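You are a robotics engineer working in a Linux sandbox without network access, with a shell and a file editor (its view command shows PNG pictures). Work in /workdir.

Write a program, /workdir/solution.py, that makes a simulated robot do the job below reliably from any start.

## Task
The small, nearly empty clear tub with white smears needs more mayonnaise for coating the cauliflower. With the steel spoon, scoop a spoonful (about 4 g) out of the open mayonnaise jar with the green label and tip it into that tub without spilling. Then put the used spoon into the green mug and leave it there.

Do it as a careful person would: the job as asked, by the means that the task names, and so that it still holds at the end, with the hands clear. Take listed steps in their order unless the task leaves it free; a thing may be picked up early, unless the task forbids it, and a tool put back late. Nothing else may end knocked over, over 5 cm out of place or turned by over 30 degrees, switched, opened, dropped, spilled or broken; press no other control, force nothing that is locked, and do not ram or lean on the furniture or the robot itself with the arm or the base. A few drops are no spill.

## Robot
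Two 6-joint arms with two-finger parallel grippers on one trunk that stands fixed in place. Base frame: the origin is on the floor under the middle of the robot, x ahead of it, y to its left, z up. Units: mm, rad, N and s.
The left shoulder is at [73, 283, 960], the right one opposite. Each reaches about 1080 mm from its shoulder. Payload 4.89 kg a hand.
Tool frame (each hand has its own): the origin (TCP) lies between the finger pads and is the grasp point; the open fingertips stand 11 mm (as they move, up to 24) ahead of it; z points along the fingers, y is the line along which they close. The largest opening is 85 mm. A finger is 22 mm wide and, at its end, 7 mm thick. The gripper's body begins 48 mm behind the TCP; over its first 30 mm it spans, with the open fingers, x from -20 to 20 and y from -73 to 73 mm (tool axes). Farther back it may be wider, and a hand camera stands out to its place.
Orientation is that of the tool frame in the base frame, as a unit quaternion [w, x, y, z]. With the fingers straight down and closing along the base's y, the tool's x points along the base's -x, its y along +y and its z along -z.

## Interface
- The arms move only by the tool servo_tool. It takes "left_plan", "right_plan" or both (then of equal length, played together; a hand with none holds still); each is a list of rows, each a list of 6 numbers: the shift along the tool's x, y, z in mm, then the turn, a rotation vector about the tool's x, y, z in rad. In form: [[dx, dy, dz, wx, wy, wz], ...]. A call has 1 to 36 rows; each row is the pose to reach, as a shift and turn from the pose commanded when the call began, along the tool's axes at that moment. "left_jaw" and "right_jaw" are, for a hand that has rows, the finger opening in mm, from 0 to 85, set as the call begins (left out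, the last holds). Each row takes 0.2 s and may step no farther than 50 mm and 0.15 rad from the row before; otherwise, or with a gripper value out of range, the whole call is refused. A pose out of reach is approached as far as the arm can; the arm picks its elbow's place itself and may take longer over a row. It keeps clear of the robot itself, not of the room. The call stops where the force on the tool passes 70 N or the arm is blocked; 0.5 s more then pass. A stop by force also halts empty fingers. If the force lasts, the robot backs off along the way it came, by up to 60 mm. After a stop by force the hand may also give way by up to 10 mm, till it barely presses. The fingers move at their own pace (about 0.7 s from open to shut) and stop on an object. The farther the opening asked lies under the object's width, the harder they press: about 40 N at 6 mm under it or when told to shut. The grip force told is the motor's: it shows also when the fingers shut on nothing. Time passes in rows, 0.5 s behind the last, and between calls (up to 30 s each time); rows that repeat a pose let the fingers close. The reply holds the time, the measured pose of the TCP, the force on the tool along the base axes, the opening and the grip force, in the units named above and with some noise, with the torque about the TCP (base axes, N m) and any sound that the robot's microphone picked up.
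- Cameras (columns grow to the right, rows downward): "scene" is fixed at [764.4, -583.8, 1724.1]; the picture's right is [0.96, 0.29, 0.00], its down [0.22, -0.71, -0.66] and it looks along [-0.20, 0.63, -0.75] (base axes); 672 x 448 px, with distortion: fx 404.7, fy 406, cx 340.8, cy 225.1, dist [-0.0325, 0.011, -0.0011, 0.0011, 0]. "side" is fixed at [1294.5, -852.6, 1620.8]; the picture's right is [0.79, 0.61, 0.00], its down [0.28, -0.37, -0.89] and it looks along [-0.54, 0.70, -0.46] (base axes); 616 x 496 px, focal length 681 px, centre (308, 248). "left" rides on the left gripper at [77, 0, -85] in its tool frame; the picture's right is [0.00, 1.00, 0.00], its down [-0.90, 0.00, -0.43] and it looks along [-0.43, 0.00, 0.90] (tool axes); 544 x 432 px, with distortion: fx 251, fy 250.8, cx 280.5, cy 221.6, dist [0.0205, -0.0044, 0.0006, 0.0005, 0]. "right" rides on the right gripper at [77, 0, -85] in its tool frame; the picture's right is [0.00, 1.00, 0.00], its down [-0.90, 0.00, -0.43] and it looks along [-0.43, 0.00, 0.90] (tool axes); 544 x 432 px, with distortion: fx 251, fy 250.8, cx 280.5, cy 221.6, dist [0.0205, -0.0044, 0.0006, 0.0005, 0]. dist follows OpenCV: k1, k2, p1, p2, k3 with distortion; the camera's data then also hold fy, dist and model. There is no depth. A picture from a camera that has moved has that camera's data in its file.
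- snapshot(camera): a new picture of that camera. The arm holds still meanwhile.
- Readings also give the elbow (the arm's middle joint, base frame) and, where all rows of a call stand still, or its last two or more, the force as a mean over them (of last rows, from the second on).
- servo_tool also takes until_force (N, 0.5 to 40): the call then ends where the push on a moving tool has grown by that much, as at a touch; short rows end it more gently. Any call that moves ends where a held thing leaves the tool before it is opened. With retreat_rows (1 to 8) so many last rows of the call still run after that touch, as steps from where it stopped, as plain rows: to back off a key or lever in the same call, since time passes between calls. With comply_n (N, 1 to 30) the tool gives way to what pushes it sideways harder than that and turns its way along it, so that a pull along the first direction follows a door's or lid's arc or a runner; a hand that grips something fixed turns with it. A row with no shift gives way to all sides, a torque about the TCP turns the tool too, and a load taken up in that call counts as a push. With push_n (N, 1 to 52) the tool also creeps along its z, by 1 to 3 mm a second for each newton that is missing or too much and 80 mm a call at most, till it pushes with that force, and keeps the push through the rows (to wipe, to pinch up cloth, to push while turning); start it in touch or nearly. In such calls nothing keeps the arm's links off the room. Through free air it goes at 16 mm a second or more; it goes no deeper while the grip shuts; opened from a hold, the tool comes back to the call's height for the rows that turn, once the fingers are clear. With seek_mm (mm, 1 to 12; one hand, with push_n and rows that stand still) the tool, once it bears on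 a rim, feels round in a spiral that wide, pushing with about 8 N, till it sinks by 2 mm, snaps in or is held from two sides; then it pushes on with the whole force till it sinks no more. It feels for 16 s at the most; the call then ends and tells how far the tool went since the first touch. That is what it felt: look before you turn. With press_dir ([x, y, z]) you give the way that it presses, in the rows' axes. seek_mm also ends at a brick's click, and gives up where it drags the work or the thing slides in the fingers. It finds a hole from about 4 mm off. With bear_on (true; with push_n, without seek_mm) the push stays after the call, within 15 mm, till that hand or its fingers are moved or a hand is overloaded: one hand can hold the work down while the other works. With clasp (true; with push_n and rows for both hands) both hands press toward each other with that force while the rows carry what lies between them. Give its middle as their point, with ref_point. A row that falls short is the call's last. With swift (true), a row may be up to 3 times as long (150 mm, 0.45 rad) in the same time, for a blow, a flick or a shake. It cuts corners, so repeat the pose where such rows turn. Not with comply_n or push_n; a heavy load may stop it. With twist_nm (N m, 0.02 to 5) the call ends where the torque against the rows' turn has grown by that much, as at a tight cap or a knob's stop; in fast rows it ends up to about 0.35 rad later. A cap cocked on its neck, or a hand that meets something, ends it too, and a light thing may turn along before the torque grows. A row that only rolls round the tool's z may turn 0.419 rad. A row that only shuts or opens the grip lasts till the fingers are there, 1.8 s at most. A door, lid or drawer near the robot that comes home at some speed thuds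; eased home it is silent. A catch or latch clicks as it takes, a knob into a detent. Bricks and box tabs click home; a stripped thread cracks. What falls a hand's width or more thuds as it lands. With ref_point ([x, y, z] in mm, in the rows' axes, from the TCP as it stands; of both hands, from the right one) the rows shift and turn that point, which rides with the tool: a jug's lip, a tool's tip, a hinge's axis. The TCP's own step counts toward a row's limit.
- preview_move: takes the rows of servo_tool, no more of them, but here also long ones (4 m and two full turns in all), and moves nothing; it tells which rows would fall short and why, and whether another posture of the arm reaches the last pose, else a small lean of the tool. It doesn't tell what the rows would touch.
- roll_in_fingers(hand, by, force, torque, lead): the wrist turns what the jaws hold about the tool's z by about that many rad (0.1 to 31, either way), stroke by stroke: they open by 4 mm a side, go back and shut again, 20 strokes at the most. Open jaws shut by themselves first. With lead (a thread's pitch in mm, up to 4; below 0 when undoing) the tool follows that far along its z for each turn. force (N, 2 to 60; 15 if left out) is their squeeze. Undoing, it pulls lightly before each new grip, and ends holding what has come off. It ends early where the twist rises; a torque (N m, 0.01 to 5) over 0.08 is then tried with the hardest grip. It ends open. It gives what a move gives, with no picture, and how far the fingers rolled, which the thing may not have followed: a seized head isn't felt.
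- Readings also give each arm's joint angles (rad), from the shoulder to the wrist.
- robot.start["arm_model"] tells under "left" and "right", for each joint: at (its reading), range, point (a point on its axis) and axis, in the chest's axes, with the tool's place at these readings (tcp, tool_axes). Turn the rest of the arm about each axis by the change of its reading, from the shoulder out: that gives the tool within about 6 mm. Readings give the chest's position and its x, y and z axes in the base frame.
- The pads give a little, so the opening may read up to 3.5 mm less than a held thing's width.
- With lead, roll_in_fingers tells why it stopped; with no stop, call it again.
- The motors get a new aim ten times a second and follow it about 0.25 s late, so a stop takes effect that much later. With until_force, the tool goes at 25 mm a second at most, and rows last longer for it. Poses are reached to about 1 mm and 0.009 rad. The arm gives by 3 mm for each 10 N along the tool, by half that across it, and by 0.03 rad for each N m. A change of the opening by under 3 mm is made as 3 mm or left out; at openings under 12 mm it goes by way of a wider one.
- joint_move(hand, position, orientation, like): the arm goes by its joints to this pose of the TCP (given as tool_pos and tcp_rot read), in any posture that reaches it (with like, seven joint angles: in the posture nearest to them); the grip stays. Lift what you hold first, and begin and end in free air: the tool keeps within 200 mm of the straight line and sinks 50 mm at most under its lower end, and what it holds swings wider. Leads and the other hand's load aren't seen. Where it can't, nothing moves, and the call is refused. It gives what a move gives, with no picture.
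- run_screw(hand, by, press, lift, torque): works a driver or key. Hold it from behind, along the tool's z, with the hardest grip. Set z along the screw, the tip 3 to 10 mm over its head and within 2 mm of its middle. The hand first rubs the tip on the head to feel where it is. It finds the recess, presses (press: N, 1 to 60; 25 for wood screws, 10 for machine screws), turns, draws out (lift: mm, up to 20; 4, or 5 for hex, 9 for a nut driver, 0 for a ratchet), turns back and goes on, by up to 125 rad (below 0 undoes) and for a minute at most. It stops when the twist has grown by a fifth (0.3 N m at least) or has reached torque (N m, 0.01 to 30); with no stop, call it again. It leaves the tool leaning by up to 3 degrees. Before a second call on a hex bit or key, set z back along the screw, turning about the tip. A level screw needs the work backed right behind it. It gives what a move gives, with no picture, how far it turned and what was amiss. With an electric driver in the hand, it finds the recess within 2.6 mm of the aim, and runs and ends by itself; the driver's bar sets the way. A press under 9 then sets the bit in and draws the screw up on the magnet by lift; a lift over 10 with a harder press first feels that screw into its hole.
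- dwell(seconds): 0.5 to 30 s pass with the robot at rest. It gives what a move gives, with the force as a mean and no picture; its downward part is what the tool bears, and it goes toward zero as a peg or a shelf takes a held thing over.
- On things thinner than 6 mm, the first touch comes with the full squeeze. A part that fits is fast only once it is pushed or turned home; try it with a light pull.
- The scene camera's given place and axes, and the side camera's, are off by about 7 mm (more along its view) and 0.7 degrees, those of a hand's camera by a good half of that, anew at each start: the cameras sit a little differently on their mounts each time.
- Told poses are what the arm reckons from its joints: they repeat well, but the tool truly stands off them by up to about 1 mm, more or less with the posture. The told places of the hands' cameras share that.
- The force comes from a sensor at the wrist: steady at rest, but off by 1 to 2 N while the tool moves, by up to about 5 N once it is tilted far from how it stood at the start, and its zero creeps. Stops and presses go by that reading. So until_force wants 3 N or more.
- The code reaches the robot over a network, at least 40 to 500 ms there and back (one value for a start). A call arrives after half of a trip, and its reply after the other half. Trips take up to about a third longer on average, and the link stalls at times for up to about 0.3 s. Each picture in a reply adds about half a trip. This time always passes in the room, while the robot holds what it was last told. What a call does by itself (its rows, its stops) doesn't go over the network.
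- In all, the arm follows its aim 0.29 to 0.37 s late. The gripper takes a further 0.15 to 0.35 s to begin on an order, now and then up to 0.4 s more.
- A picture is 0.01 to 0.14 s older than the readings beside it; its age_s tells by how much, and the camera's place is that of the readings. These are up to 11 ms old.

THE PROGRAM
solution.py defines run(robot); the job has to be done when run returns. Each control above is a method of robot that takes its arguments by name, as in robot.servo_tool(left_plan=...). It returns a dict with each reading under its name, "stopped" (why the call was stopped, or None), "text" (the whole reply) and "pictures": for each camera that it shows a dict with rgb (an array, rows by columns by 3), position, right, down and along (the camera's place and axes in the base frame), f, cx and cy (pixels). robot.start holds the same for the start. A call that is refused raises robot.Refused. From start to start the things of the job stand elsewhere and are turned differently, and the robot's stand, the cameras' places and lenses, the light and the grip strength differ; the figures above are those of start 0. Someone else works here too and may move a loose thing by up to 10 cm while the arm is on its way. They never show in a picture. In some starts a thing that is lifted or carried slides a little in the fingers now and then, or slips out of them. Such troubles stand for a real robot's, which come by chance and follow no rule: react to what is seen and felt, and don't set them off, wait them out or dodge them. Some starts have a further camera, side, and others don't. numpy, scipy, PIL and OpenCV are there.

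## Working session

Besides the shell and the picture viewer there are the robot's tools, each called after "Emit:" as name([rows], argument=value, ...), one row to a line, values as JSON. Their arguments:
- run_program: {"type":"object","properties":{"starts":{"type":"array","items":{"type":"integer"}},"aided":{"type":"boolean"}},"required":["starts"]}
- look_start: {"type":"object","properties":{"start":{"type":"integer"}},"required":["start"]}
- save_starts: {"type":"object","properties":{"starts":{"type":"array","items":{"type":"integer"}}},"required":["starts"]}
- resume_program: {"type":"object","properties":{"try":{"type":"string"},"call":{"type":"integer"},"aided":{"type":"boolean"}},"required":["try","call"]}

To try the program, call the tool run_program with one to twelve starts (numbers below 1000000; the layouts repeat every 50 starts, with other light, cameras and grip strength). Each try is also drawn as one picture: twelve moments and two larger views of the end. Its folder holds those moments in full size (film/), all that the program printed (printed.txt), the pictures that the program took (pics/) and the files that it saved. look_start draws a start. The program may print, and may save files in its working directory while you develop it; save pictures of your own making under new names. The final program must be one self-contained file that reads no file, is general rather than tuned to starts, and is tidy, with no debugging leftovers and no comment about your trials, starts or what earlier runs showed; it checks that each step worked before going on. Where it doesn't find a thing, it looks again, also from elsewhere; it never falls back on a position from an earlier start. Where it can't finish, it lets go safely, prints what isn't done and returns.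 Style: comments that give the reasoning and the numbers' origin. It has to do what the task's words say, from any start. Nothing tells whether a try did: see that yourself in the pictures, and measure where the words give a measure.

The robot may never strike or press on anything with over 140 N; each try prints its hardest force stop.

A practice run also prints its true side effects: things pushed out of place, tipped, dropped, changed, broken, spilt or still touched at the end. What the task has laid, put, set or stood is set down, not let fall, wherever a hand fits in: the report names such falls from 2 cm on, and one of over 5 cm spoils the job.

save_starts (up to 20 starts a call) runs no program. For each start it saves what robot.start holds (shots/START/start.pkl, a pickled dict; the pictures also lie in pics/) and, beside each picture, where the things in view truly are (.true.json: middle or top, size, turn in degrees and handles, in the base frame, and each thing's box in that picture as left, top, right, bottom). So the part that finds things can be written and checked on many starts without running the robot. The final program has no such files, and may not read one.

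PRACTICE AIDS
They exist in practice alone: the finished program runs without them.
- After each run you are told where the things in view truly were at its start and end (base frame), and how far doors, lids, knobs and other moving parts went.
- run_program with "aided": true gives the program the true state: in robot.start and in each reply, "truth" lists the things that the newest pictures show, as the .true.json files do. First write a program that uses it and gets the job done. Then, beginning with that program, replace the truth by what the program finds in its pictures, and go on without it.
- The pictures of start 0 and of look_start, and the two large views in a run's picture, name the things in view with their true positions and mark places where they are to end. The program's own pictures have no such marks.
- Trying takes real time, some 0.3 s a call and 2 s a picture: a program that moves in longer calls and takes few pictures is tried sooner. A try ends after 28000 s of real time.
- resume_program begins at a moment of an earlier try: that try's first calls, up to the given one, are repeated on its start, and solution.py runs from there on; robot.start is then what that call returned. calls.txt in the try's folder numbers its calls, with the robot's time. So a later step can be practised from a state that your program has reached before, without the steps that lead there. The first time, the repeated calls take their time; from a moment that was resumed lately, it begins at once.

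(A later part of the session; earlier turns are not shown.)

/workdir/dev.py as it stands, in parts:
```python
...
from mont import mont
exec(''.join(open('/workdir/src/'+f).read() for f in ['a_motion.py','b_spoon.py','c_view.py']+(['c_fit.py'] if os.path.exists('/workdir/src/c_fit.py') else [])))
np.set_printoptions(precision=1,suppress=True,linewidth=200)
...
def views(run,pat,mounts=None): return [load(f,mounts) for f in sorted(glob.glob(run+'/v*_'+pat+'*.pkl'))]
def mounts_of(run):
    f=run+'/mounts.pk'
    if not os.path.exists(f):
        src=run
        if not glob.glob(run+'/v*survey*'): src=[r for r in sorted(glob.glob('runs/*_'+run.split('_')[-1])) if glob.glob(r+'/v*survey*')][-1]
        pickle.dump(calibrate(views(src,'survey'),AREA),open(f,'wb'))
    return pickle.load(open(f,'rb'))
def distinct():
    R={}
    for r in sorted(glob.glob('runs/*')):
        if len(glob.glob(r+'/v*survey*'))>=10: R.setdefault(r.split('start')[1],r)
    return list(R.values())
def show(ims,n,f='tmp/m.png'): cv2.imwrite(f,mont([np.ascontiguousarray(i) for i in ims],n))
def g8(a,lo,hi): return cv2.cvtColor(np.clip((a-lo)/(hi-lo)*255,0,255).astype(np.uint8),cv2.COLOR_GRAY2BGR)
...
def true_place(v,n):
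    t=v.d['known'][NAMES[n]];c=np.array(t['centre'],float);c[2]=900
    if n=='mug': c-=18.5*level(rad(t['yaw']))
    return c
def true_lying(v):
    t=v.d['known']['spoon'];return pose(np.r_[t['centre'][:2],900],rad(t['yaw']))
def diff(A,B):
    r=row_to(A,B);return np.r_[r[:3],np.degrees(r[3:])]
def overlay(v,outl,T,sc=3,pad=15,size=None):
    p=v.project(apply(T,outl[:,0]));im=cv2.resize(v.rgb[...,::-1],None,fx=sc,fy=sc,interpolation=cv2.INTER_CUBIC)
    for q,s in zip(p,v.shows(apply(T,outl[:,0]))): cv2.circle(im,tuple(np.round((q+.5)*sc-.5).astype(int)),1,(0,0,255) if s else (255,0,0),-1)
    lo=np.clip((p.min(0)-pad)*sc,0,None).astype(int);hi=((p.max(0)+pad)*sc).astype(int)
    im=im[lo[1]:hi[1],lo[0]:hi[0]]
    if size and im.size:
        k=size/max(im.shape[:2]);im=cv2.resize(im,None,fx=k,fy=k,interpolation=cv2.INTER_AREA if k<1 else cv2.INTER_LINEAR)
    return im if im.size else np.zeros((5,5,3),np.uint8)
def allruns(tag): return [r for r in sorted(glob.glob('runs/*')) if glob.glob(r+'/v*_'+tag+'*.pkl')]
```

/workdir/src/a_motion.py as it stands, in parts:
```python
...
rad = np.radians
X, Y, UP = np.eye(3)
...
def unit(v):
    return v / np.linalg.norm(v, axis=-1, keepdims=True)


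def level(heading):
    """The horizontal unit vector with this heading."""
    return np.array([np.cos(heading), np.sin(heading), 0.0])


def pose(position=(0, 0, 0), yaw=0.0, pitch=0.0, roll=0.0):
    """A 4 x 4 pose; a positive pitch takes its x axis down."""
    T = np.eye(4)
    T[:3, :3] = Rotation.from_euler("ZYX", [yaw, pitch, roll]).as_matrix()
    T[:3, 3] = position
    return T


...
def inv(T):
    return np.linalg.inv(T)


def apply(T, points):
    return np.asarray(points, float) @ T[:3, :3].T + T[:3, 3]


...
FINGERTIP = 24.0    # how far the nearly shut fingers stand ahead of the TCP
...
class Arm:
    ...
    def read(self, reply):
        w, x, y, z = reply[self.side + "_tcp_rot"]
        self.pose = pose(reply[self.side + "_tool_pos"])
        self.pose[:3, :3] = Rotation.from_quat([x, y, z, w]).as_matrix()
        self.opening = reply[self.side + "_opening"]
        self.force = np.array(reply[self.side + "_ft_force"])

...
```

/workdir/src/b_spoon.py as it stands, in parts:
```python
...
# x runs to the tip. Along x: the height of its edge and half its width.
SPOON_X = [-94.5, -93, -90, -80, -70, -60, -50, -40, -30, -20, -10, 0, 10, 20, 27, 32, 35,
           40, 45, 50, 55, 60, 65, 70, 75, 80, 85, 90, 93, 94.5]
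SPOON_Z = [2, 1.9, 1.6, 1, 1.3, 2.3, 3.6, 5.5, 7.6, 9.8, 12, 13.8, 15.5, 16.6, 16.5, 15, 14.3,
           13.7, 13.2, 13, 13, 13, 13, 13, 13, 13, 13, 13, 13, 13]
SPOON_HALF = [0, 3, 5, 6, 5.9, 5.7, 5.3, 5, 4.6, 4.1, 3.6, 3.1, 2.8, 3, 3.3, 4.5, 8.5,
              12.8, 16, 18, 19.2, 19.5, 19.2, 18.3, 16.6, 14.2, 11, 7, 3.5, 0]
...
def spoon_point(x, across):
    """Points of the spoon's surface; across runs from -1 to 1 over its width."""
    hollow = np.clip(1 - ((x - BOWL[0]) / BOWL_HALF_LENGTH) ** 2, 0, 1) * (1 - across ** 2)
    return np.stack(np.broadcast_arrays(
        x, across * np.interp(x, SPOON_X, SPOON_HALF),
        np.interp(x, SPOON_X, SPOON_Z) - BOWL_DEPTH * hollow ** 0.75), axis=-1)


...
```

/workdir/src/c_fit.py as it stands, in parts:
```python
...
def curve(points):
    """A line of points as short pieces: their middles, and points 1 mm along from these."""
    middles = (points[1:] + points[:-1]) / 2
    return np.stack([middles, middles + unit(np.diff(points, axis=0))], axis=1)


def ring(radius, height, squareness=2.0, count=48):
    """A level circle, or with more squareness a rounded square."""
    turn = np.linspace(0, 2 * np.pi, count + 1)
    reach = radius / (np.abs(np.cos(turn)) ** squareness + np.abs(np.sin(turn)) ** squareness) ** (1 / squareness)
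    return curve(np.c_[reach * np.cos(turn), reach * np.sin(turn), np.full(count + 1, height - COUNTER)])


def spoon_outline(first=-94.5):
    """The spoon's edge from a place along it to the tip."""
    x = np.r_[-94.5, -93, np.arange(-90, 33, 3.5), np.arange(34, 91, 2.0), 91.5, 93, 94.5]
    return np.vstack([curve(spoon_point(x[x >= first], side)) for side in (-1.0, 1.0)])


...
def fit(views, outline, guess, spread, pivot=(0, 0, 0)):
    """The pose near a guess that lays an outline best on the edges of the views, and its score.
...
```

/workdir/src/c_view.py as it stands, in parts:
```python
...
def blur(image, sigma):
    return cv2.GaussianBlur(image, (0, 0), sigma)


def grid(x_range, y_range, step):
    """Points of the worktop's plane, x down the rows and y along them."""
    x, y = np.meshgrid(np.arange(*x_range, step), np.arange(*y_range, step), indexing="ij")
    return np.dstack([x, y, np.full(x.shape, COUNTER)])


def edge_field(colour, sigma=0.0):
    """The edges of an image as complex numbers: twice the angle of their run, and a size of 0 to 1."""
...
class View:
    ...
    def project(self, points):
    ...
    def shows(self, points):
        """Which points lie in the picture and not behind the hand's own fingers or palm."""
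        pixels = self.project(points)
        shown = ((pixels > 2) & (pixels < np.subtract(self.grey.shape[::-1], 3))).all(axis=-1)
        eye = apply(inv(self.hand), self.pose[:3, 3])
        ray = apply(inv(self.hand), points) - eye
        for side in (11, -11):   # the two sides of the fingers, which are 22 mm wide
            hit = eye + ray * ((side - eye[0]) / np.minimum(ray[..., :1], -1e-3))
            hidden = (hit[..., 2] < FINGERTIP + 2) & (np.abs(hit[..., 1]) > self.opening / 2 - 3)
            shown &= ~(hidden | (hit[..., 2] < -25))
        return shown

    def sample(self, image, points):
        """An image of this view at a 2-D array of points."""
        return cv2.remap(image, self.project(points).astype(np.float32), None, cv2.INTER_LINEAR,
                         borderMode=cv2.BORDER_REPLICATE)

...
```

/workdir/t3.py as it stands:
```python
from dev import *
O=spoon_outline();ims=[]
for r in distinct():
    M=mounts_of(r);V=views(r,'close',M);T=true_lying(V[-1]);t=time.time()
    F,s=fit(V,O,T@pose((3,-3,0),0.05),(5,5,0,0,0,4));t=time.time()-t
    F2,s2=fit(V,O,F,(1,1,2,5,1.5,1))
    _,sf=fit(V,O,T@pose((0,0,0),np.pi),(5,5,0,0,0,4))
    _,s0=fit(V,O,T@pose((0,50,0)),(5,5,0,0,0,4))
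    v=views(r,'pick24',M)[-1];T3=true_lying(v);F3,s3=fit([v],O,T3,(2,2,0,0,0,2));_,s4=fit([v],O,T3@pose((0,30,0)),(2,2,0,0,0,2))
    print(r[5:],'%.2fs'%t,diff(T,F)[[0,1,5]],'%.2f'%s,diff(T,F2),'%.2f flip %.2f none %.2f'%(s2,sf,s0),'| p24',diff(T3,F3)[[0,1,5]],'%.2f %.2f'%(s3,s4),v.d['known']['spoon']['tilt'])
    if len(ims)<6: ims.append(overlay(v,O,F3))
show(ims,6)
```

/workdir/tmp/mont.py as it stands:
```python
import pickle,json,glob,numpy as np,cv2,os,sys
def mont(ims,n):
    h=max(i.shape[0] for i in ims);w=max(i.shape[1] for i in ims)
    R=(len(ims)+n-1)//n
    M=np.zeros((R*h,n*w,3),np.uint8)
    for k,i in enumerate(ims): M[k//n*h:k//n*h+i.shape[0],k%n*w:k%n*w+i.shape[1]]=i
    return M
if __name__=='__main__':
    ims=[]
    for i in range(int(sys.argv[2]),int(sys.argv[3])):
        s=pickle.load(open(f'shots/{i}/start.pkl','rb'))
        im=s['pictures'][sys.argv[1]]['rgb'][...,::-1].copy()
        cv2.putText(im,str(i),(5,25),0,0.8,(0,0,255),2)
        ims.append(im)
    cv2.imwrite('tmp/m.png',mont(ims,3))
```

View /workdir/tmp/m.png

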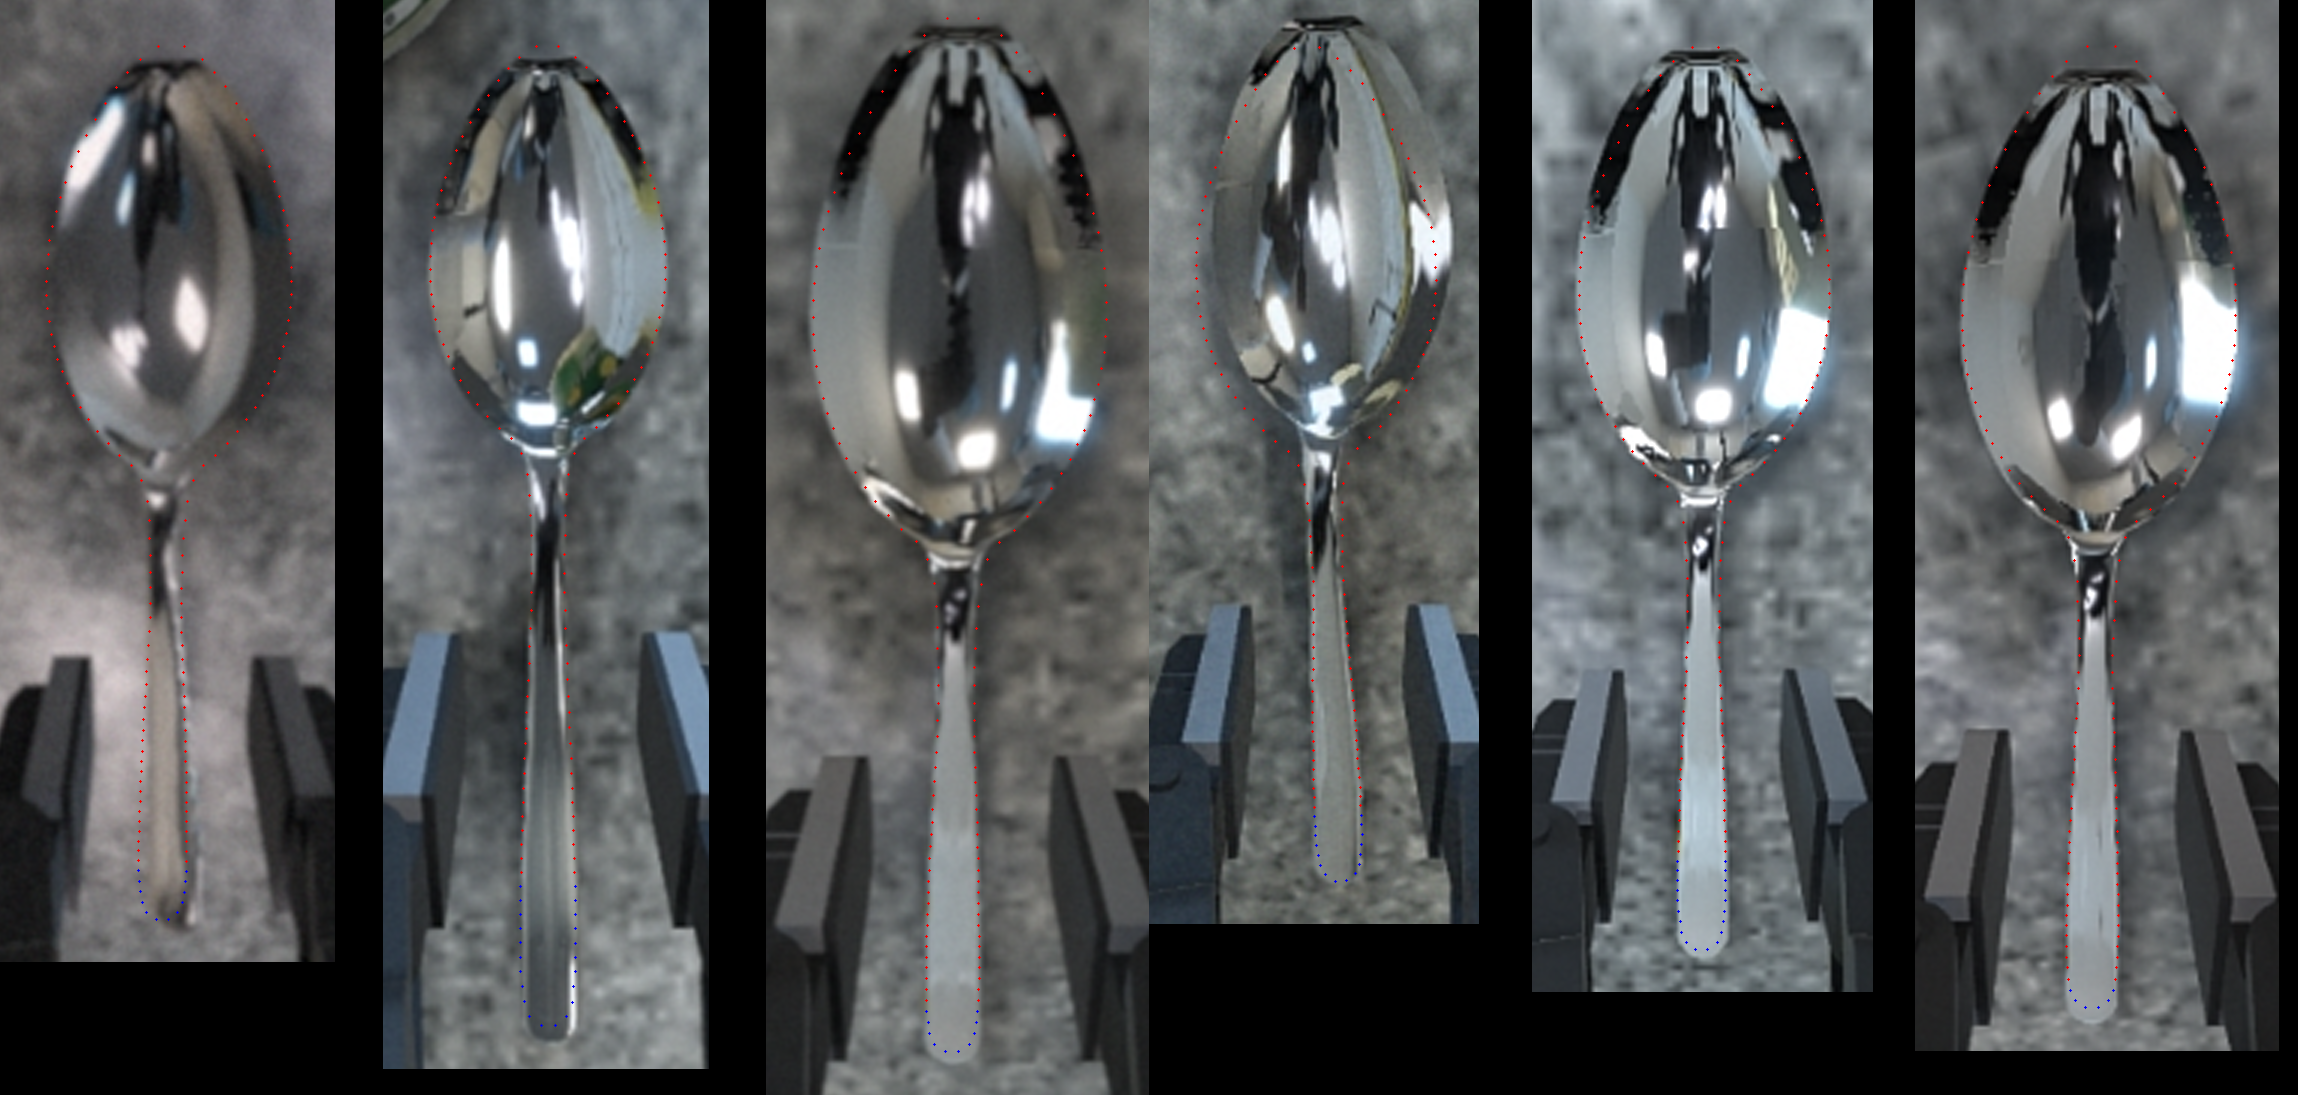

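```bash
cd /workdir; cat > t4.py <<'E'
from dev import *
O=spoon_outline();D=[]
for r in allruns('close'):
    M=mounts_of(r);V=views(r,'close',M)+views(r,'pick',M)+views(r,'survey',M)[5:]
    T=true_lying(V[0]);V=[v for v in V if np.abs(true_lying(v)-T).max()<1.1 and v.d['known']['spoon']['tilt']<3]
    if not V: continue
    F,s=fit(V,O,T,(2,2,0,0,0,1.5));D.append((V,T,F))
b=np.mean([diff(T,F) for V,T,F in D],0);print(len(D),b,np.std([diff(T,F) for V,T,F in D],0))
ims=[]
for z in (3,8,11,13,15,17):
    acc=0;W=0
    G=grid((-102,102),(-25,25),0.2);G[...,2]=z
    for V,T,F in D:
        P=apply(F@pose((-b[0],0,0)),G)
        for v in V:
            w=v.shows(P)/np.linalg.norm(v.pose[:3,3]-T[:3,3])**2
            acc=acc+np.linalg.norm(v.sample(v.edges,P),axis=2)*w;W=W+w
    a=acc/W;a=(a+a[:,::-1])/2
    im=g8(a,.1,.65)
    for x,h,zz in zip(SPOON_X,SPOON_HALF,SPOON_Z):
        if abs(zz-z)<2.5: cv2.circle(im,(int((h+25)*5),int((x+102)*5)),1,(0,0,255),-1)
    for x in range(-100,101,10): cv2.putText(im,str(x),(0,(x+102)*5+4),0,.4,(0,255,0))
    ims.append(im)
show(ims,6)
for x in [-90,-85,-80,-70,-60,-50,-40,-30,-20,-10,0,10,15,20,25,28,31,33,35,37,40,45,50,55,60,65,70,75,80,85,88,91,93]:
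    hs=np.interp(x,SPOON_X,SPOON_HALF)+np.arange(-3,3.01,.1);zs=np.interp(x,SPOON_X,SPOON_Z)+np.arange(-5,5.01,.25)
    H,Z=np.meshgrid(hs,zs);sl=(np.interp(x+1,SPOON_X,SPOON_HALF)-np.interp(x-1,SPOON_X,SPOON_HALF))/2;acc=0
    for V,T,F in D:
        for v in V:
          for sg in (-1,1):
            P=apply(F@pose((-b[0],0,0)),np.dstack([H*0+x,sg*H,Z]))
            if not v.shows(P[20,30][None])[0]: continue
            run=unit(v.project(P+F[:3,:3]@(1,sg*sl,0))-v.project(P));e=v.sample(v.edges,P)
            acc=acc+(e[...,0]*(run[...,0]**2-run[...,1]**2)+2*e[...,1]*run[...,0]*run[...,1])/np.linalg.norm(v.pose[:3,3]-T[:3,3])
    k=np.unravel_index(blur(acc,1.5).argmax(),acc.shape);print(x,'half %.1f (%.1f) z %.1f (%.1f)'%(H[k],hs[30],Z[k],zs[20]),end=' | ')
E
python3 t4.py
```

```text
21 [ 1.  -0.2  0.   0.   0.  -0. ] [1.3 0.4 0.  0.  0.  0.3]
-90 half 4.4 (5.0) z 1.9 (1.6) | -85 half 4.7 (5.5) z 3.8 (1.3) | -80 half 5.0 (6.0) z 0.5 (1.0) | -70 half 5.0 (5.9) z 0.3 (1.3) | -60 half 5.1 (5.7) z 2.0 (2.3) | -50 half 4.7 (5.3) z 3.9 (3.6) | -40 half 4.2 (5.0) z 5.0 (5.5) | -30 half 3.7 (4.6) z 7.1 (7.6) | -20 half 3.3 (4.1) z 9.3 (9.8) | -10 half 2.6 (3.6) z 11.5 (12.0) | 0 half 1.9 (3.1) z 14.8 (13.8) | 10 half 1.8 (2.8) z 14.5 (15.5) | 15 half 1.9 (2.9) z 18.3 (16.1) | 20 half 1.7 (3.0) z 18.1 (16.6) | 25 half 2.6 (3.2) z 14.3 (16.5) | 28 half 3.5 (3.5) z 15.9 (16.2) | 31 half 4.0 (4.3) z 15.8 (15.3) | 33 half 5.3 (5.8) z 14.8 (14.8) | 35 half 6.2 (8.5) z 14.6 (14.3) | 37 half 9.3 (10.2) z 13.8 (14.1) | 40 half 12.6 (12.8) z 13.4 (13.7) | 45 half 15.8 (16.0) z 13.2 (13.2) | 50 half 18.1 (18.0) z 12.0 (13.0) | 55 half 19.1 (19.2) z 13.0 (13.0) | 60 half 19.8 (19.5) z 12.8 (13.0) | 65 half 19.6 (19.2) z 13.8 (13.0) | 70 half 18.8 (18.3) z 14.0 (13.0) | 75 half 17.5 (16.6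) z 13.2 (13.0) | 80 half 16.0 (14.2) z 10.5 (13.0) | 85 half 12.9 (11.0) z 14.8 (13.0) | 88 half 6.5 (8.6) z 13.2 (13.0) | 91 half 4.6 (5.8) z 10.8 (13.0) | 93 half 3.7 (3.5) z 11.8 (13.0) | 
```

View /workdir/tmp/m.png

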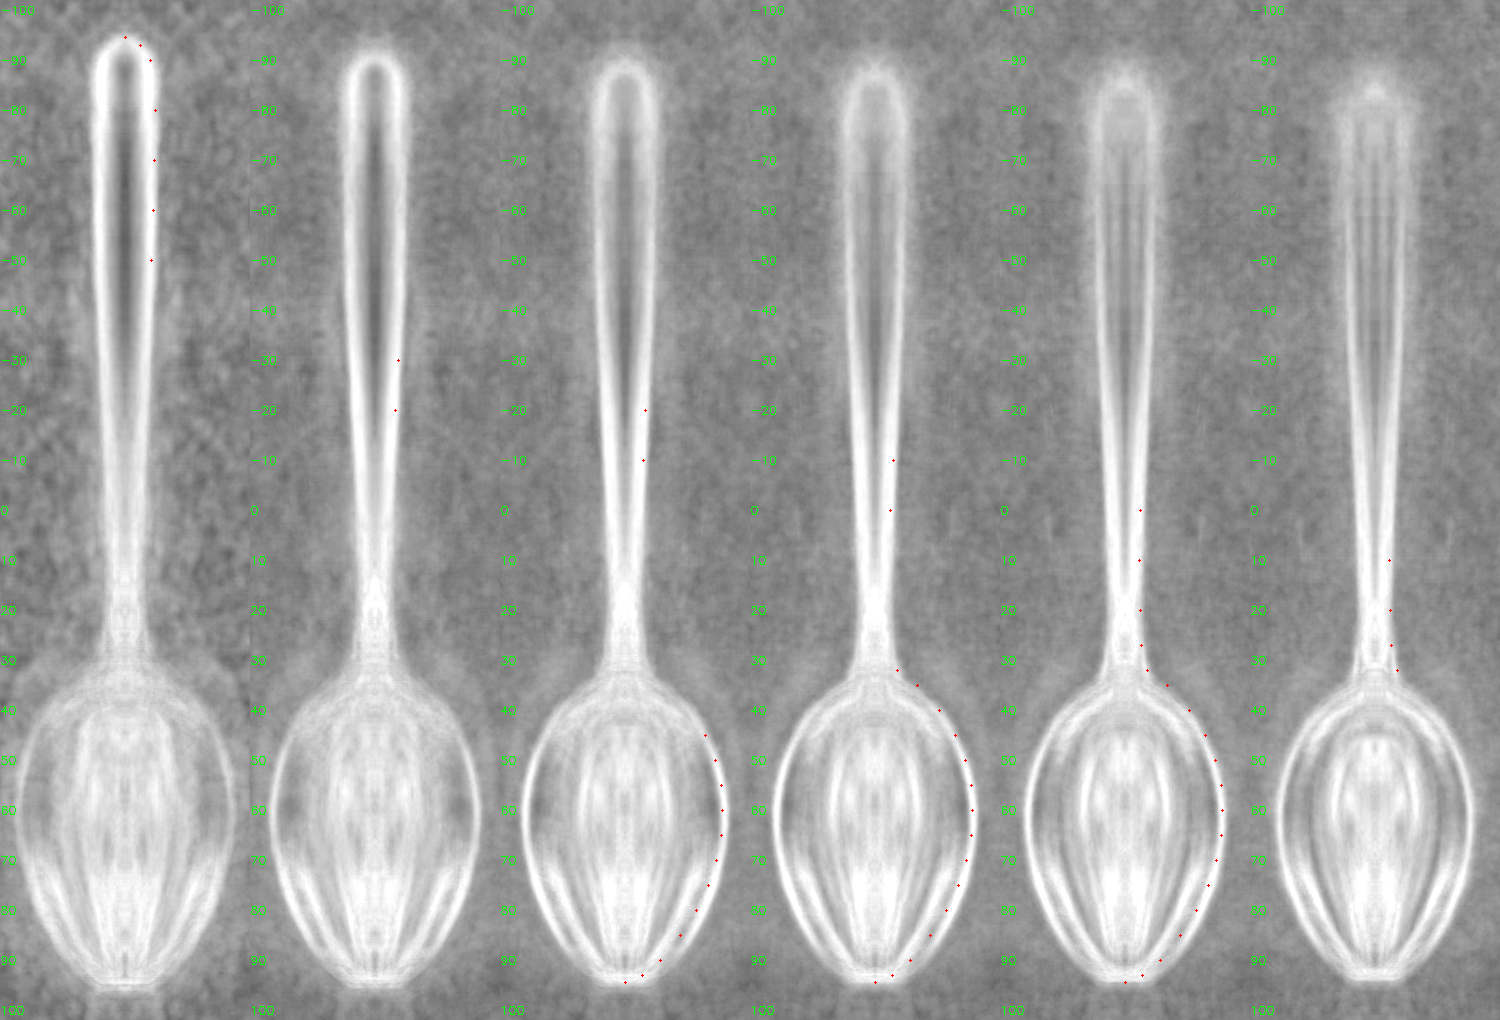

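```bash
cd /workdir; python3 - <<'E'
import re
s=open('src/b_spoon.py').read()
a=s.index('SPOON_X =');b=s.index('BOWL = ')
s=s[:a]+'''SPOON_X = [-94.5, -93.5, -90, -80, -70, -60, -50, -40, -30, -20, -10, 0, 10, 20, 27, 32, 35,
           40, 45, 50, 55, 60, 65, 70, 75, 80, 85, 90, 93, 94, 94.5]
SPOON_Z = [2, 1.9, 1.6, 1, 1.3, 2.3, 3.6, 5.5, 7.6, 9.8, 12, 13.8, 15.5, 16.6, 16.5, 15, 14.3,
           13.7, 13.2, 13, 13, 13, 13, 13, 13, 13, 13, 13, 13, 13, 13]
SPOON_HALF = [0, 2.5, 4.6, 5.4, 5.4, 5.3, 5, 4.5, 4, 3.5, 3, 2.6, 2.4, 2.5, 3.1, 4.3, 7,
              12.6, 15.9, 18.1, 19.3, 19.8, 19.6, 18.8, 17.5, 15.6, 13, 9.2, 6.3, 4.5, 0]
'''+s[b:]
open('src/b_spoon.py','w').write(s)
s=open('src/c_view.py').read()
s=s.replace("shown &= ~(hidden | (hit[..., 2] < -25))","shown &= ~(hidden | (hit[..., 2] < -38))")
open('src/c_view.py','w').write(s)
s=open('src/c_fit.py').read()
s=s.replace('''    x = np.r_[-94.5, -93, np.arange(-90, 33, 3.5), np.arange(34, 91, 2.0), 91.5, 93, 94.5]
    return np.vstack([curve(spoon_point(x[x >= first], side)) for side in (-1.0, 1.0)])''','''    # The ends have short pieces, and so more say: they alone fix the place along the spoon.
    x = np.r_[-94.5, -94.2, -93.8, -93, -92, np.arange(-90, 33, 3.5), np.arange(34, 93, 2.0), 93, 94, 94.25, 94.5]
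    return np.vstack([curve(spoon_point(x[x >= first], side)) for side in (-1.0, 1.0)])''')
open('src/c_fit.py','w').write(s)
E
python3 t3.py
cat > t5.py <<'E'
from dev import *
O=spoon_outline();ims=[]
def truth_diff(v,F):
    t=v.d['known']['spoon'];c=apply(F,(0,0,9))
    return np.r_[F[:3,:3].T@(c-t['centre']),np.degrees(np.arccos(F[2,2]))-t['tilt'],(np.degrees(np.arctan2(F[1,0],F[0,0]))-t['yaw']+180)%360-180]
for r in allruns('shown'):
    M=mounts_of(r);V=views(r,'shown',M);v=V[0]
    if not v.d['hold'][0]: continue
    G=v.d['left']@v.d['grip'];pv=apply(inv(v.d['grip']),(0,0,12))
    F,s=fit(V[:1],O,G,(4,1,4,3,12,2),pv);F,s=fit(V[:1],O,F,(2,1,2,3,3,1),pv)
    F2,s2=fit(V,O,F,(2,1,2,3,3,1),pv)
    print(r[5:],diff(G,F),'%.2f'%s,truth_diff(v,F),'|',truth_diff(v,F2),'%.2f'%s2)
    if len(ims)<16: ims+=[overlay(v,O,F,size=500),overlay(V[1],O,F,size=500)]
show(ims,8)
E
python3 t5.py
```

```text
013_start1 0.41s [2.3 0.  0.5] 0.41 [ 2.  -0.   2.  -3.8 -0.7  0.3] 0.42 flip 0.19 none 0.10 | p24 [ 1.1 -0.1  0.8] 0.38 0.12 14
013_start2 0.41s [ 0.2  0.3 -0.6] 0.47 [ 0.2 -0.1  0.1 -2.5  0.2 -0.7] 0.48 flip 0.25 none 0.04 | p24 [ 0.7  0.3 -0.3] 0.62 0.15 0
013_start3 0.41s [-1.3  0.1  0.2] 0.47 [ 0.1 -0.4  1.8 -2.3 -0.5 -0.1] 0.50 flip 0.20 none 0.07 | p24 [-0.1 -0.2  0. ] 0.58 0.13 0
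013_start4 0.42s [-0.2 -0.1  0.2] 0.47 [-0.3 -0.8  1.2 -3.2  0.1  0. ] 0.48 flip 0.22 none 0.10 | p24 [-0.2 -1.1  0.9] 0.44 0.11 14
013_start5 0.38s [0.1 0.2 0.1] 0.51 [ 0.  -0.1 -0.2 -2.7 -0.  -0. ] 0.52 flip 0.20 none 0.08 | p24 [0.3 0.1 0.1] 0.59 0.15 0
013_start6 0.41s [ 0.6 -0.5  0.1] 0.54 [ 0.5 -0.7  0.4 -1.6 -0.6 -0. ] 0.55 flip 0.21 none 0.06 | p24 [ 0.2 -0.4 -0.1] 0.59 0.10 0
013_start7 0.40s [ 0.6 -1.6  0. ] 0.51 [ 0.6 -1.1  1.8  0.7 -0.2  0.1] 0.53 flip 0.22 none 0.18 | p24 [ 0.  -0.3 -0.6] 0.55 0.15 0
013_start8 0.39s [-0.4 -0.3 -0.2] 0.47 [-0.2 -0.3  2.1 -0.4  0.3 -0.2] 0.49 flip 0.24 none 0.03 | p24 [-0.6 -0.1 -1.6] 0.41 0.13 17
016_start10 0.44s [ 0.9 -0.   0.3] 0.48 [ 0.2  0.1  0.7  0.9 -0.8  0.1] 0.49 flip 0.21 none 0.08 | p24 [ 0.4 -0.1 -0.2] 0.54 0.15 0
016_start11 0.36s [-0.1 -0.9 -0.3] 0.47 [-0.2 -1.   0.5 -1.3  0.7 -0.5] 0.47 flip 0.26 none 0.02 | p24 [-0.5 -2.1  0.1] 0.59 0.16 0
016_start9 0.42s [-0.1 -0.4  0.4] 0.53 [-0.2 -0.1  1.6 -0.1  0.2  0.4] 0.54 flip 0.17 none 0.03 | p24 [-2.4  0.3  1.7] 0.44 0.13 14
013_start1 [  0.9  -3.9  -0.8 -12.5   0.6  -2.6] 0.47 [ 1.5 -0.9 -1.  -0.7 -0. ] | [ 1.5 -1.2 -1.  -0.5  0.3] 0.41
013_start2 [ 1.5  0.1 -2.8  1.2 -1.9  0.3] 0.55 [ 1.2 -0.1 -2.8 -2.   0.4] | [ 1.3  0.1 -0.7 -0.7  0.3] 0.43
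013_start3 [ -5.5  -1.4 -11.4  -3.9  26.6   0.3] 0.53 [ 1.1 -0.9 -1.1 -0.  -0.3] | [ 1.1 -1.1 -1.3  0.2  0.1] 0.49
013_start4 [ -2.9  -0.5 -10.4  -0.8   9.9  -1.3] 0.39 [  2.    1.  -10.    5.8   1. ] | [  2.    0.4 -12.    4.9   1.2] 0.27
013_start5 [ 0.5  0.1 -2.5  0.3 -1.9  0.4] 0.52 [ 1.  -0.6 -2.1 -1.7 -0.5] | [ 1.1 -0.8 -0.7 -0.4 -0.3] 0.44
013_start6 [-0.  -0.6 -3.  -0.4 -2.7 -0.2] 0.47 [-0.2 -0.3 -2.5 -2.9  0.4] | [ 0.5 -0.7 -0.8 -0.6  0.7] 0.38
013_start7 [ 0.1 -0.3  0.8 -6.2 -0.  -1.3] 0.53 [-0.2  0.3  1.   0.4 -1.4] | [-0.1  0.6 -0.4 -0.5 -1.5] 0.45
013_start8 [-0.   2.5 -2.2 10.6 -1.   1.5] 0.62 [-0.4 -0.3 -2.  -2.3 -0.3] | [-0.2  0.4  0.2 -0.2 -0.6] 0.39
016_start1 [ 1.1 -0.9  7.8 -3.7  8.3 -0.5] 0.49 [ 1.3 -0.5  7.6  8.6 -0. ] | [ 1.1 -1.6  3.8 11.   2.2] 0.22
016_start10 [-3.1  0.9 -6.5  1.5 16.  -0.9] 0.50 [ 1.6  0.7  1.1  1.1 -0.6] | [ 1.7  0.5 -0.9 -0.3 -0.4] 0.40
016_start11 [-4.8 -0.4 -9.   2.2 14.4  0.1] 0.50 [-0.1 -1.4 -3.6 -3.5 -0.7] | [-0.2 -1.3  0.1 -1.2 -0.5] 0.45
016_start2 [-3.7  0.1 -8.4  1.7 15.   0.8] 0.52 [ 1.1 -0.3 -0.8 -0.8 -0.1] | [ 0.2  0.8  0.3 -0.8 -1.2] 0.46
016_start8 [ 0.7  0.8 -6.2  2.3 -4.7  0.2] 0.51 [-0.9  0.2 -6.1 -4.5 -0.5] | [-0.6  0.4  0.1 -0.5 -0.3] 0.40
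016_start9 [ -0.1  -2.8   0.7 -12.7   2.4  -0.9] 0.65 [0.5 0.1 0.4 2.  0.4] | [ 0.4  0.5 -1.6  1.2  0.5] 0.45
018_start11 [ -4.5  -0.2   6.  -10.1  16.    1.1] 0.53 [-2.5  0.7  4.6 17.  -0.4] | [-3.8 -0.  -4.3  4.8  1.7] 0.31
018_start3 [0.2 0.1 1.1 2.8 1.2 0.8] 0.59 [ 0.5 -1.1  0.9  1.7  0.9] | [ 0.3 -1.2 -1.3 -0.6  1. ] 0.38
018_start8 [ 4.   3.7  1.6 -3.4 28.9 -0.3] 0.51 [ 7.5  4.7  5.1 29.  -1.7] | [ 6.9  5.   4.1 27.5 -2.1] 0.19
018_start9 [-0.4  0.6 -3.6 -3.   1.4 -0.8] 0.62 [-0.3  0.9 -0.9 -0.3 -1. ] | [-0.3  0.7 -1.6 -0.7 -0.8] 0.37
```

View /workdir/tmp/m.png

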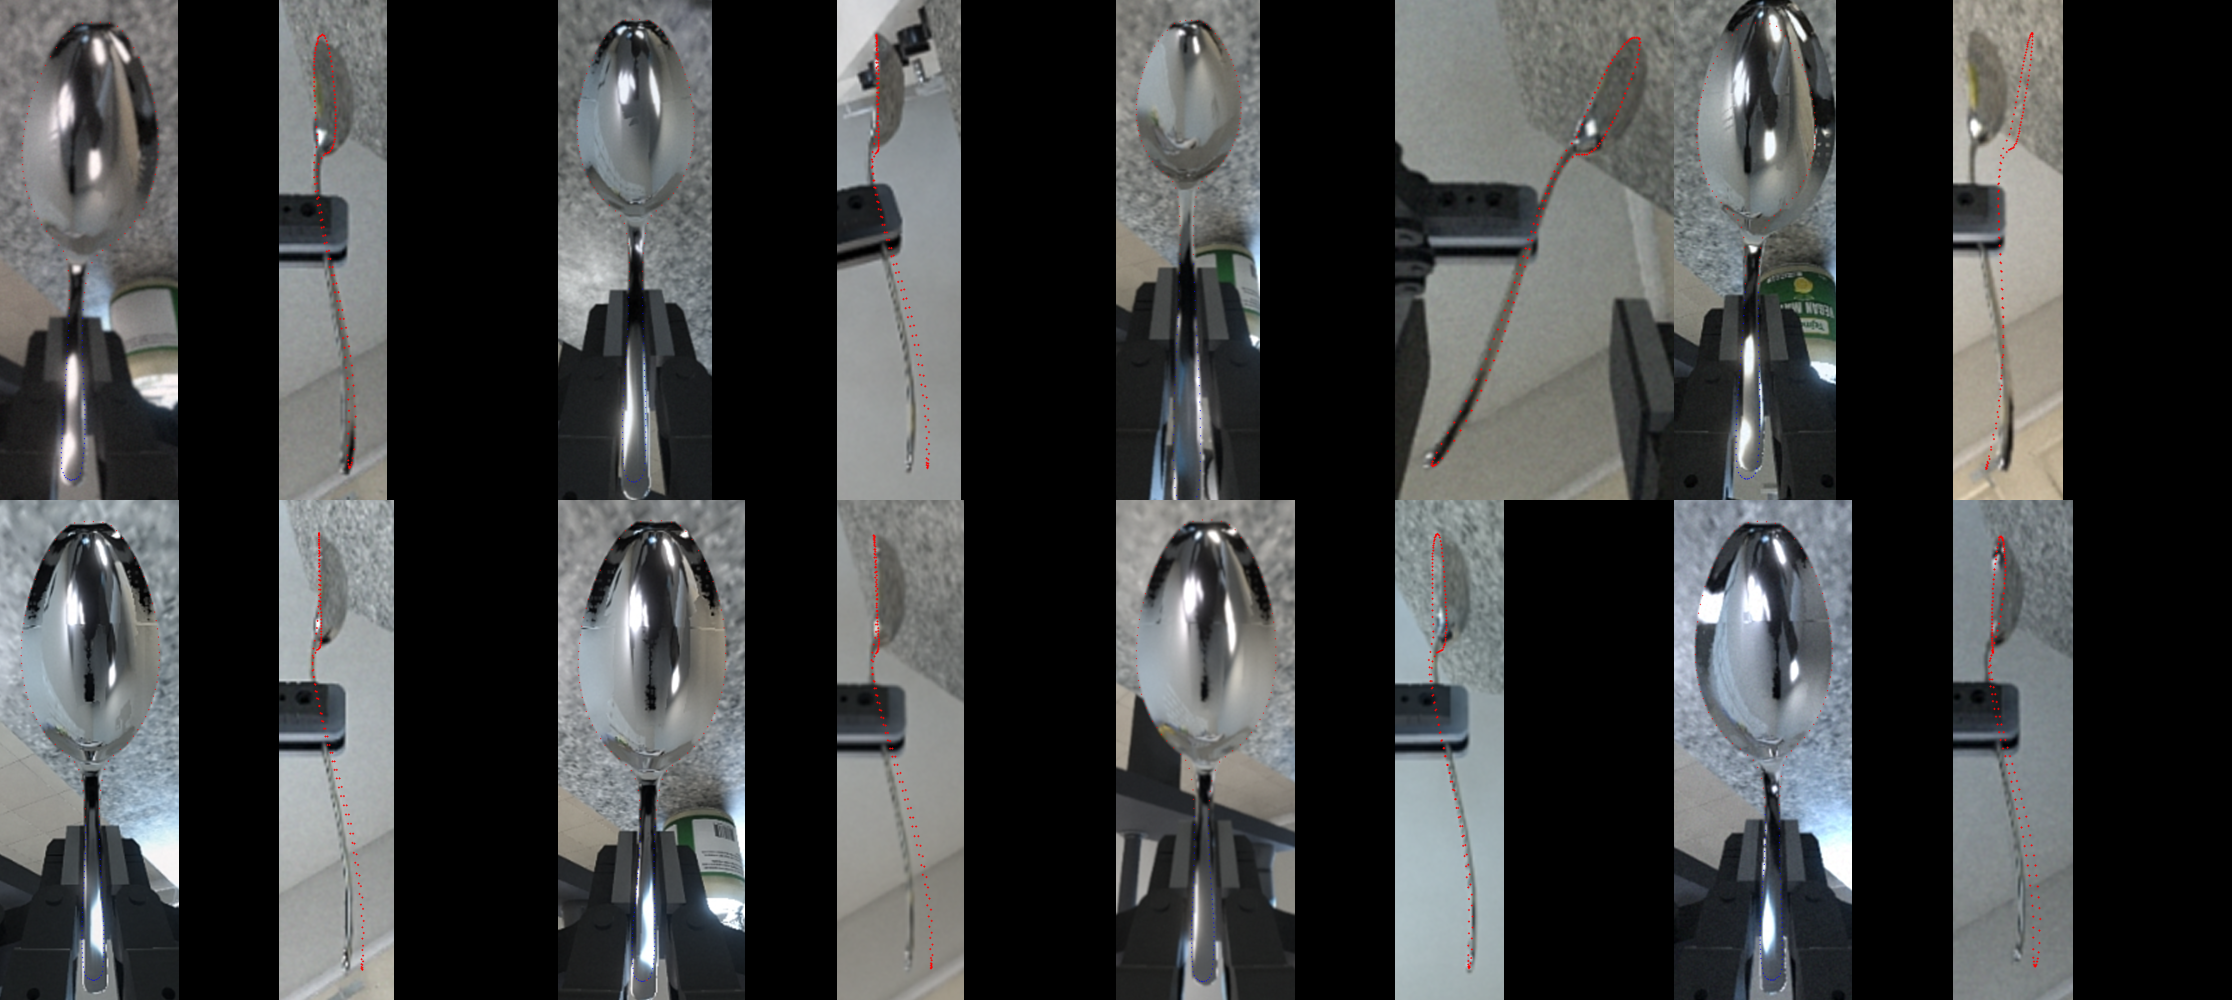

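```bash
cd /workdir; python3 - <<'E'
s=open('src/c_view.py').read()
old=s[s.index("        for side in (11, -11):"):s.index("        return shown")]
new='''        for side in (11, -11):   # the two sides of the fingers, which are 22 mm wide
            part = (side - eye[0]) / np.minimum(ray[..., 0], -1e-3)
            hit = eye + ray * part[..., None]
            finger = (hit[..., 2] < FINGERTIP + 2) & (np.abs(hit[..., 1]) > self.opening / 2 - 3)
            shown &= (part > 1) | ~(finger | (hit[..., 2] < -38))
'''
s=s.replace(old,new)
open('src/c_view.py','w').write(s)
E
cat >> src/c_fit.py <<'E'


def best_fit(views, outline, guesses, spread, pivot=(0, 0, 0)):
    return max((fit(views, outline, guess, spread, pivot) for guess in guesses), key=lambda found: found[1])


# --------------------------------------------------------------------------- jar, tub and mug

# What marks each one out from above: the jar's lip and the dark foot of its neck, both edges
# of the tub's flange, both edges of the mug's white rim.
RIMS = {"jar": np.vstack([ring(33.0, 1025), ring(31.0, 1013)]),
        "tub": np.vstack([ring(75.2, 938, 2.8), ring(67.0, 939, 2.8)]),
        "mug": np.vstack([ring(39.0, 994), ring(36.0, 994)])}


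def peaks(score, area, count, apart):
    """The grid's points with the highest scores, some mm apart."""
    score = score.copy()
    for _ in range(count):
        at = np.unravel_index(score.argmax(), score.shape)
        yield at
        score[np.linalg.norm(area - area[at], axis=2) < apart] = -np.inf


def rim_places(views, name, area, count):
    """The likeliest poses of a rim on a grid of the worktop."""
    outline, step = RIMS[name], area[1, 0, 0] - area[0, 0, 0]
    plane = area + outline[0, 0, 2] * UP
    shown = [view.shows(plane)[..., None] for view in views]
    edges = sum(edge_field(view.sample(view.colour, plane)) * mask for view, mask in zip(views, shown) if mask.any())
    edges = blur(np.float32(edges / (sum(shown) + 0.5)), 1)
    turns = rad(np.arange(0, 90, 10)) if name == "tub" else [0.0]
    half = int(90 / step)
    scores = []
    for turn in turns:
        pieces = apply(pose(yaw=turn), outline[outline[:, 0, 2] > outline[0, 0, 2] - 3])
        rows, cols = np.round(pieces[:, 0, :2] / step).astype(int).T + half
        down, across = (pieces[:, 1] - pieces[:, 0])[:, :2].T
        kernel = np.zeros((2, 2 * half + 1, 2 * half + 1), np.float32)
        kernel[:, rows, cols] = across ** 2 - down ** 2, 2 * across * down
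        scores.append(sum(cv2.filter2D(edges[..., k], -1, kernel[k], borderType=cv2.BORDER_CONSTANT) for k in (0, 1)))
    best = np.argmax(scores, axis=0)
    return [pose(area[at], turns[best[at]]) for at in peaks(np.max(scores, axis=0), area, count, 40)]
E
cat > t6.py <<'E'
from dev import *
A=grid((480,1000),(-620,500),1.5)
for r in distinct():
    M=mounts_of(r);V=views(r,'survey',M);print(r[5:])
    for n in RIMS:
        t=time.time();P=rim_places(V,n,A,3);o=[]
        for T in P:
            F,s=fit(V,RIMS[n],T,(3,3,0,0,0,4*(n=='tub')));o.append('%s %.2f'%(F[:2,3]-true_place(V[-1],n)[:2],s))
        print('  ',n,'%.1fs'%(time.time()-t),' | '.join(o))
E
python3 t6.py
```

```text
013_start1
   jar 2.0s [-0.2 -2.2] 0.43 | [ -12.9 -455.7] 0.27 | [276.5  36.4] 0.27
   tub 3.2s [0.5 0.5] 0.41 | [223.3  86.4] 0.26 | [208.6 -62.1] 0.23
   mug 2.7s [0.1 0. ] 0.76 | [ -1.8 456.2] 0.35 | [171.7 335.9] 0.22
013_start2
   jar 2.4s [1.3 1.4] 0.40 | [ -44.9 -497.7] 0.28 | [  70. -417.] 0.14
   tub 3.3s [0.2 0.2] 0.47 | [221. 112.] 0.24 | [219.1 -79.9] 0.25
   mug 2.3s [-0.   0.3] 0.74 | [ 27.  486.3] 0.33 | [ 85.6 360.9] 0.21
013_start3
   jar 2.2s [-1.4 -1.5] 0.45 | [ 105.7 -505.3] 0.30 | [ 290.6 -547.8] 0.18
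   tub 3.3s [ 0.8 -0.9] 0.41 | [245.8  98. ] 0.23 | [231.9 -81.9] 0.22
   mug 2.2s [ 0.4 -1.5] 0.74 | [-118.3  507.5] 0.37 | [212.4 546.8] 0.25
013_start4
   jar 2.2s [-1.2 -0.6] 0.47 | [  67.3 -450.6] 0.29 | [ 269.6 -508.2] 0.14
   tub 3.3s [-0.2  0.4] 0.43 | [231.8  82.7] 0.23 | [215.  -80.2] 0.21
   mug 2.5s [ 0.7 -0.9] 0.69 | [-80.9 456.2] 0.36 | [112.8 306.4] 0.21
013_start5
   jar 2.1s [-1.4  0.4] 0.44 | [ -95.1 -424.2] 0.26 | [ 265.7 -186.4] 0.26
   tub 3.1s [-0.3 -0.6] 0.43 | [285.1 107.6] 0.20 | [288.4 -55.5] 0.23
   mug 2.1s [ 0.6 -1.1] 0.74 | [ 94.4 439.6] 0.33 | [222.9 267.7] 0.20
013_start6
   jar 2.1s [-2.1 -0.3] 0.50 | [  79.8 -341.5] 0.33 | [ 140.7 -565.7] 0.20
   tub 3.3s [ 0.2 -0.8] 0.44 | [201.4  32.8] 0.23 | [ 185.8 -154.6] 0.22
   mug 2.5s [-0.3  0.3] 0.71 | [-94.7 330.6] 0.36 | [203.2 443.9] 0.24
013_start7
   jar 2.3s [ 1.9 -0.9] 0.45 | [   8.8 -423.3] 0.26 | [292.2 -17.8] 0.25
   tub 3.0s [ 0.6 -1. ] 0.41 | [288.   66.5] 0.30 | [270.1 -84.8] 0.21
   mug 2.5s [ 0.1 -2.5] 0.71 | [-21.3 445.1] 0.32 | [169.9 263.5] 0.19
013_start8
   jar 2.0s [-0.5  1. ] 0.47 | [ -38.3 -409. ] 0.27 | [ 166.8 -350.1] 0.28
   tub 2.8s [ 0.6 -0.4] 0.45 | [250.3 131.3] 0.26 | [243.6 -56.6] 0.31
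   mug 2.2s [ 0.2 -1. ] 0.76 | [ 34.1 422.6] 0.36 | [231.1 541.2] 0.21
016_start10
   jar 2.2s [ 0.9 -0.8] 0.46 | [ -33.1 -363.2] 0.21 | [-137.1  179.6] 0.22
   tub 3.2s [ 0.1 -0.4] 0.42 | [268.  -20.1] 0.23 | [ 253.3 -205.2] 0.23
   mug 2.2s [-0.9 -0.2] 0.72 | [ 31.4 385.4] 0.39 | [ 252.7 -164.5] 0.22
016_start11
   jar 2.1s [ 0.1 -1.6] 0.45 | [  10.1 -505.5] 0.35 | [231.2  -8.1] 0.20
   tub 2.7s [ 0.3 -0. ] 0.38 | [286.4   3.1] 0.28 | [ 257.3 -546.9] 0.33
   mug 2.2s [ 0.2 -0.9] 0.76 | [-23.3 502.9] 0.32 | [-226.1  606.6] 0.19
016_start9
   jar 2.1s [ 1.3 -1.8] 0.39 | [-120.5 -480. ] 0.31 | [  24.2 -619.8] 0.19
   tub 3.1s [ 0.3 -1. ] 0.45 | [240.2  14.9] 0.36 | [ 237.9 -166.4] 0.29
   mug 2.5s [-0.  -0.3] 0.74 | [113.4 488. ] 0.31 | [173.1 341.3] 0.25
```

```bash
cd /workdir; cat > t7.py <<'E'
from dev import *
rs=np.arange(25,48,.25);zs=np.arange(985,1034,.25);Rr,Z=np.meshgrid(rs,zs[::-1]);ims=[]
for tags in (('survey',),('jar_left','bare'),('jar_right',)):
  acc=0;W=0;lum=0
  for r in allruns('jar'):
    if not glob.glob(r+'/v*survey*'): continue
    M=mounts_of(r)
    for v in sum([views(r,t,M) for t in tags],[]):
        c=true_place(v,'jar')
        if tags[0]=='survey' and np.linalg.norm((v.pose[:3,3]-c)[:2])>170: continue
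        for a in np.arange(0,2*np.pi,np.pi/12):
            P=np.dstack([c[0]+Rr*np.cos(a),c[1]+Rr*np.sin(a),Z])
            if not v.shows(P[50,30][None])[0]: continue
            run=unit(v.project(P+level(a+np.pi/2))-v.project(P));e=v.sample(v.edges,P)
            acc=acc+(e[...,0]*(run[...,0]**2-run[...,1]**2)+2*e[...,1]*run[...,0]*run[...,1]);W+=1;lum=lum+v.sample(v.grey,P)
  for a in (acc/W,lum/W):
    im=cv2.resize(g8(a,a.min(),a.max()),None,fx=3,fy=3);print(a.min(),a.max())
    for z in range(990,1034,5): cv2.putText(im,str(z),(0,int((zs[-1]-z)*12)+4),0,.4,(0,0,255))
    for q in range(30,48,3): cv2.putText(im,str(q),(int((q-25)*12)-6,12),0,.4,(0,0,255))
    ims.append(im)
show(ims,6)
E
python3 t7.py; cp tmp/m.png tmp/m2.png; python3 - <<'E'
import os;os.chdir('/workdir')
from dev import *
ims=[]
for r in ['runs/013_start2','runs/013_start5','runs/013_start6','runs/018_start11']:
    M=mounts_of(r)
    for v in views(r,'jar',M)[:4]:
        ims.append(overlay(v,RIMS['jar'],pose(true_place(v,'jar')),sc=4,pad=22,size=400))
show(ims,4)
E
```

```text
0.03378857694005393 0.6753950144791387
4.9530115 5.4058256
0.01796932673402846 0.4059099642441475
4.8104167 5.1430025
0.05424175262094123 0.4593833996975301
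4.92006 5.3919663
```

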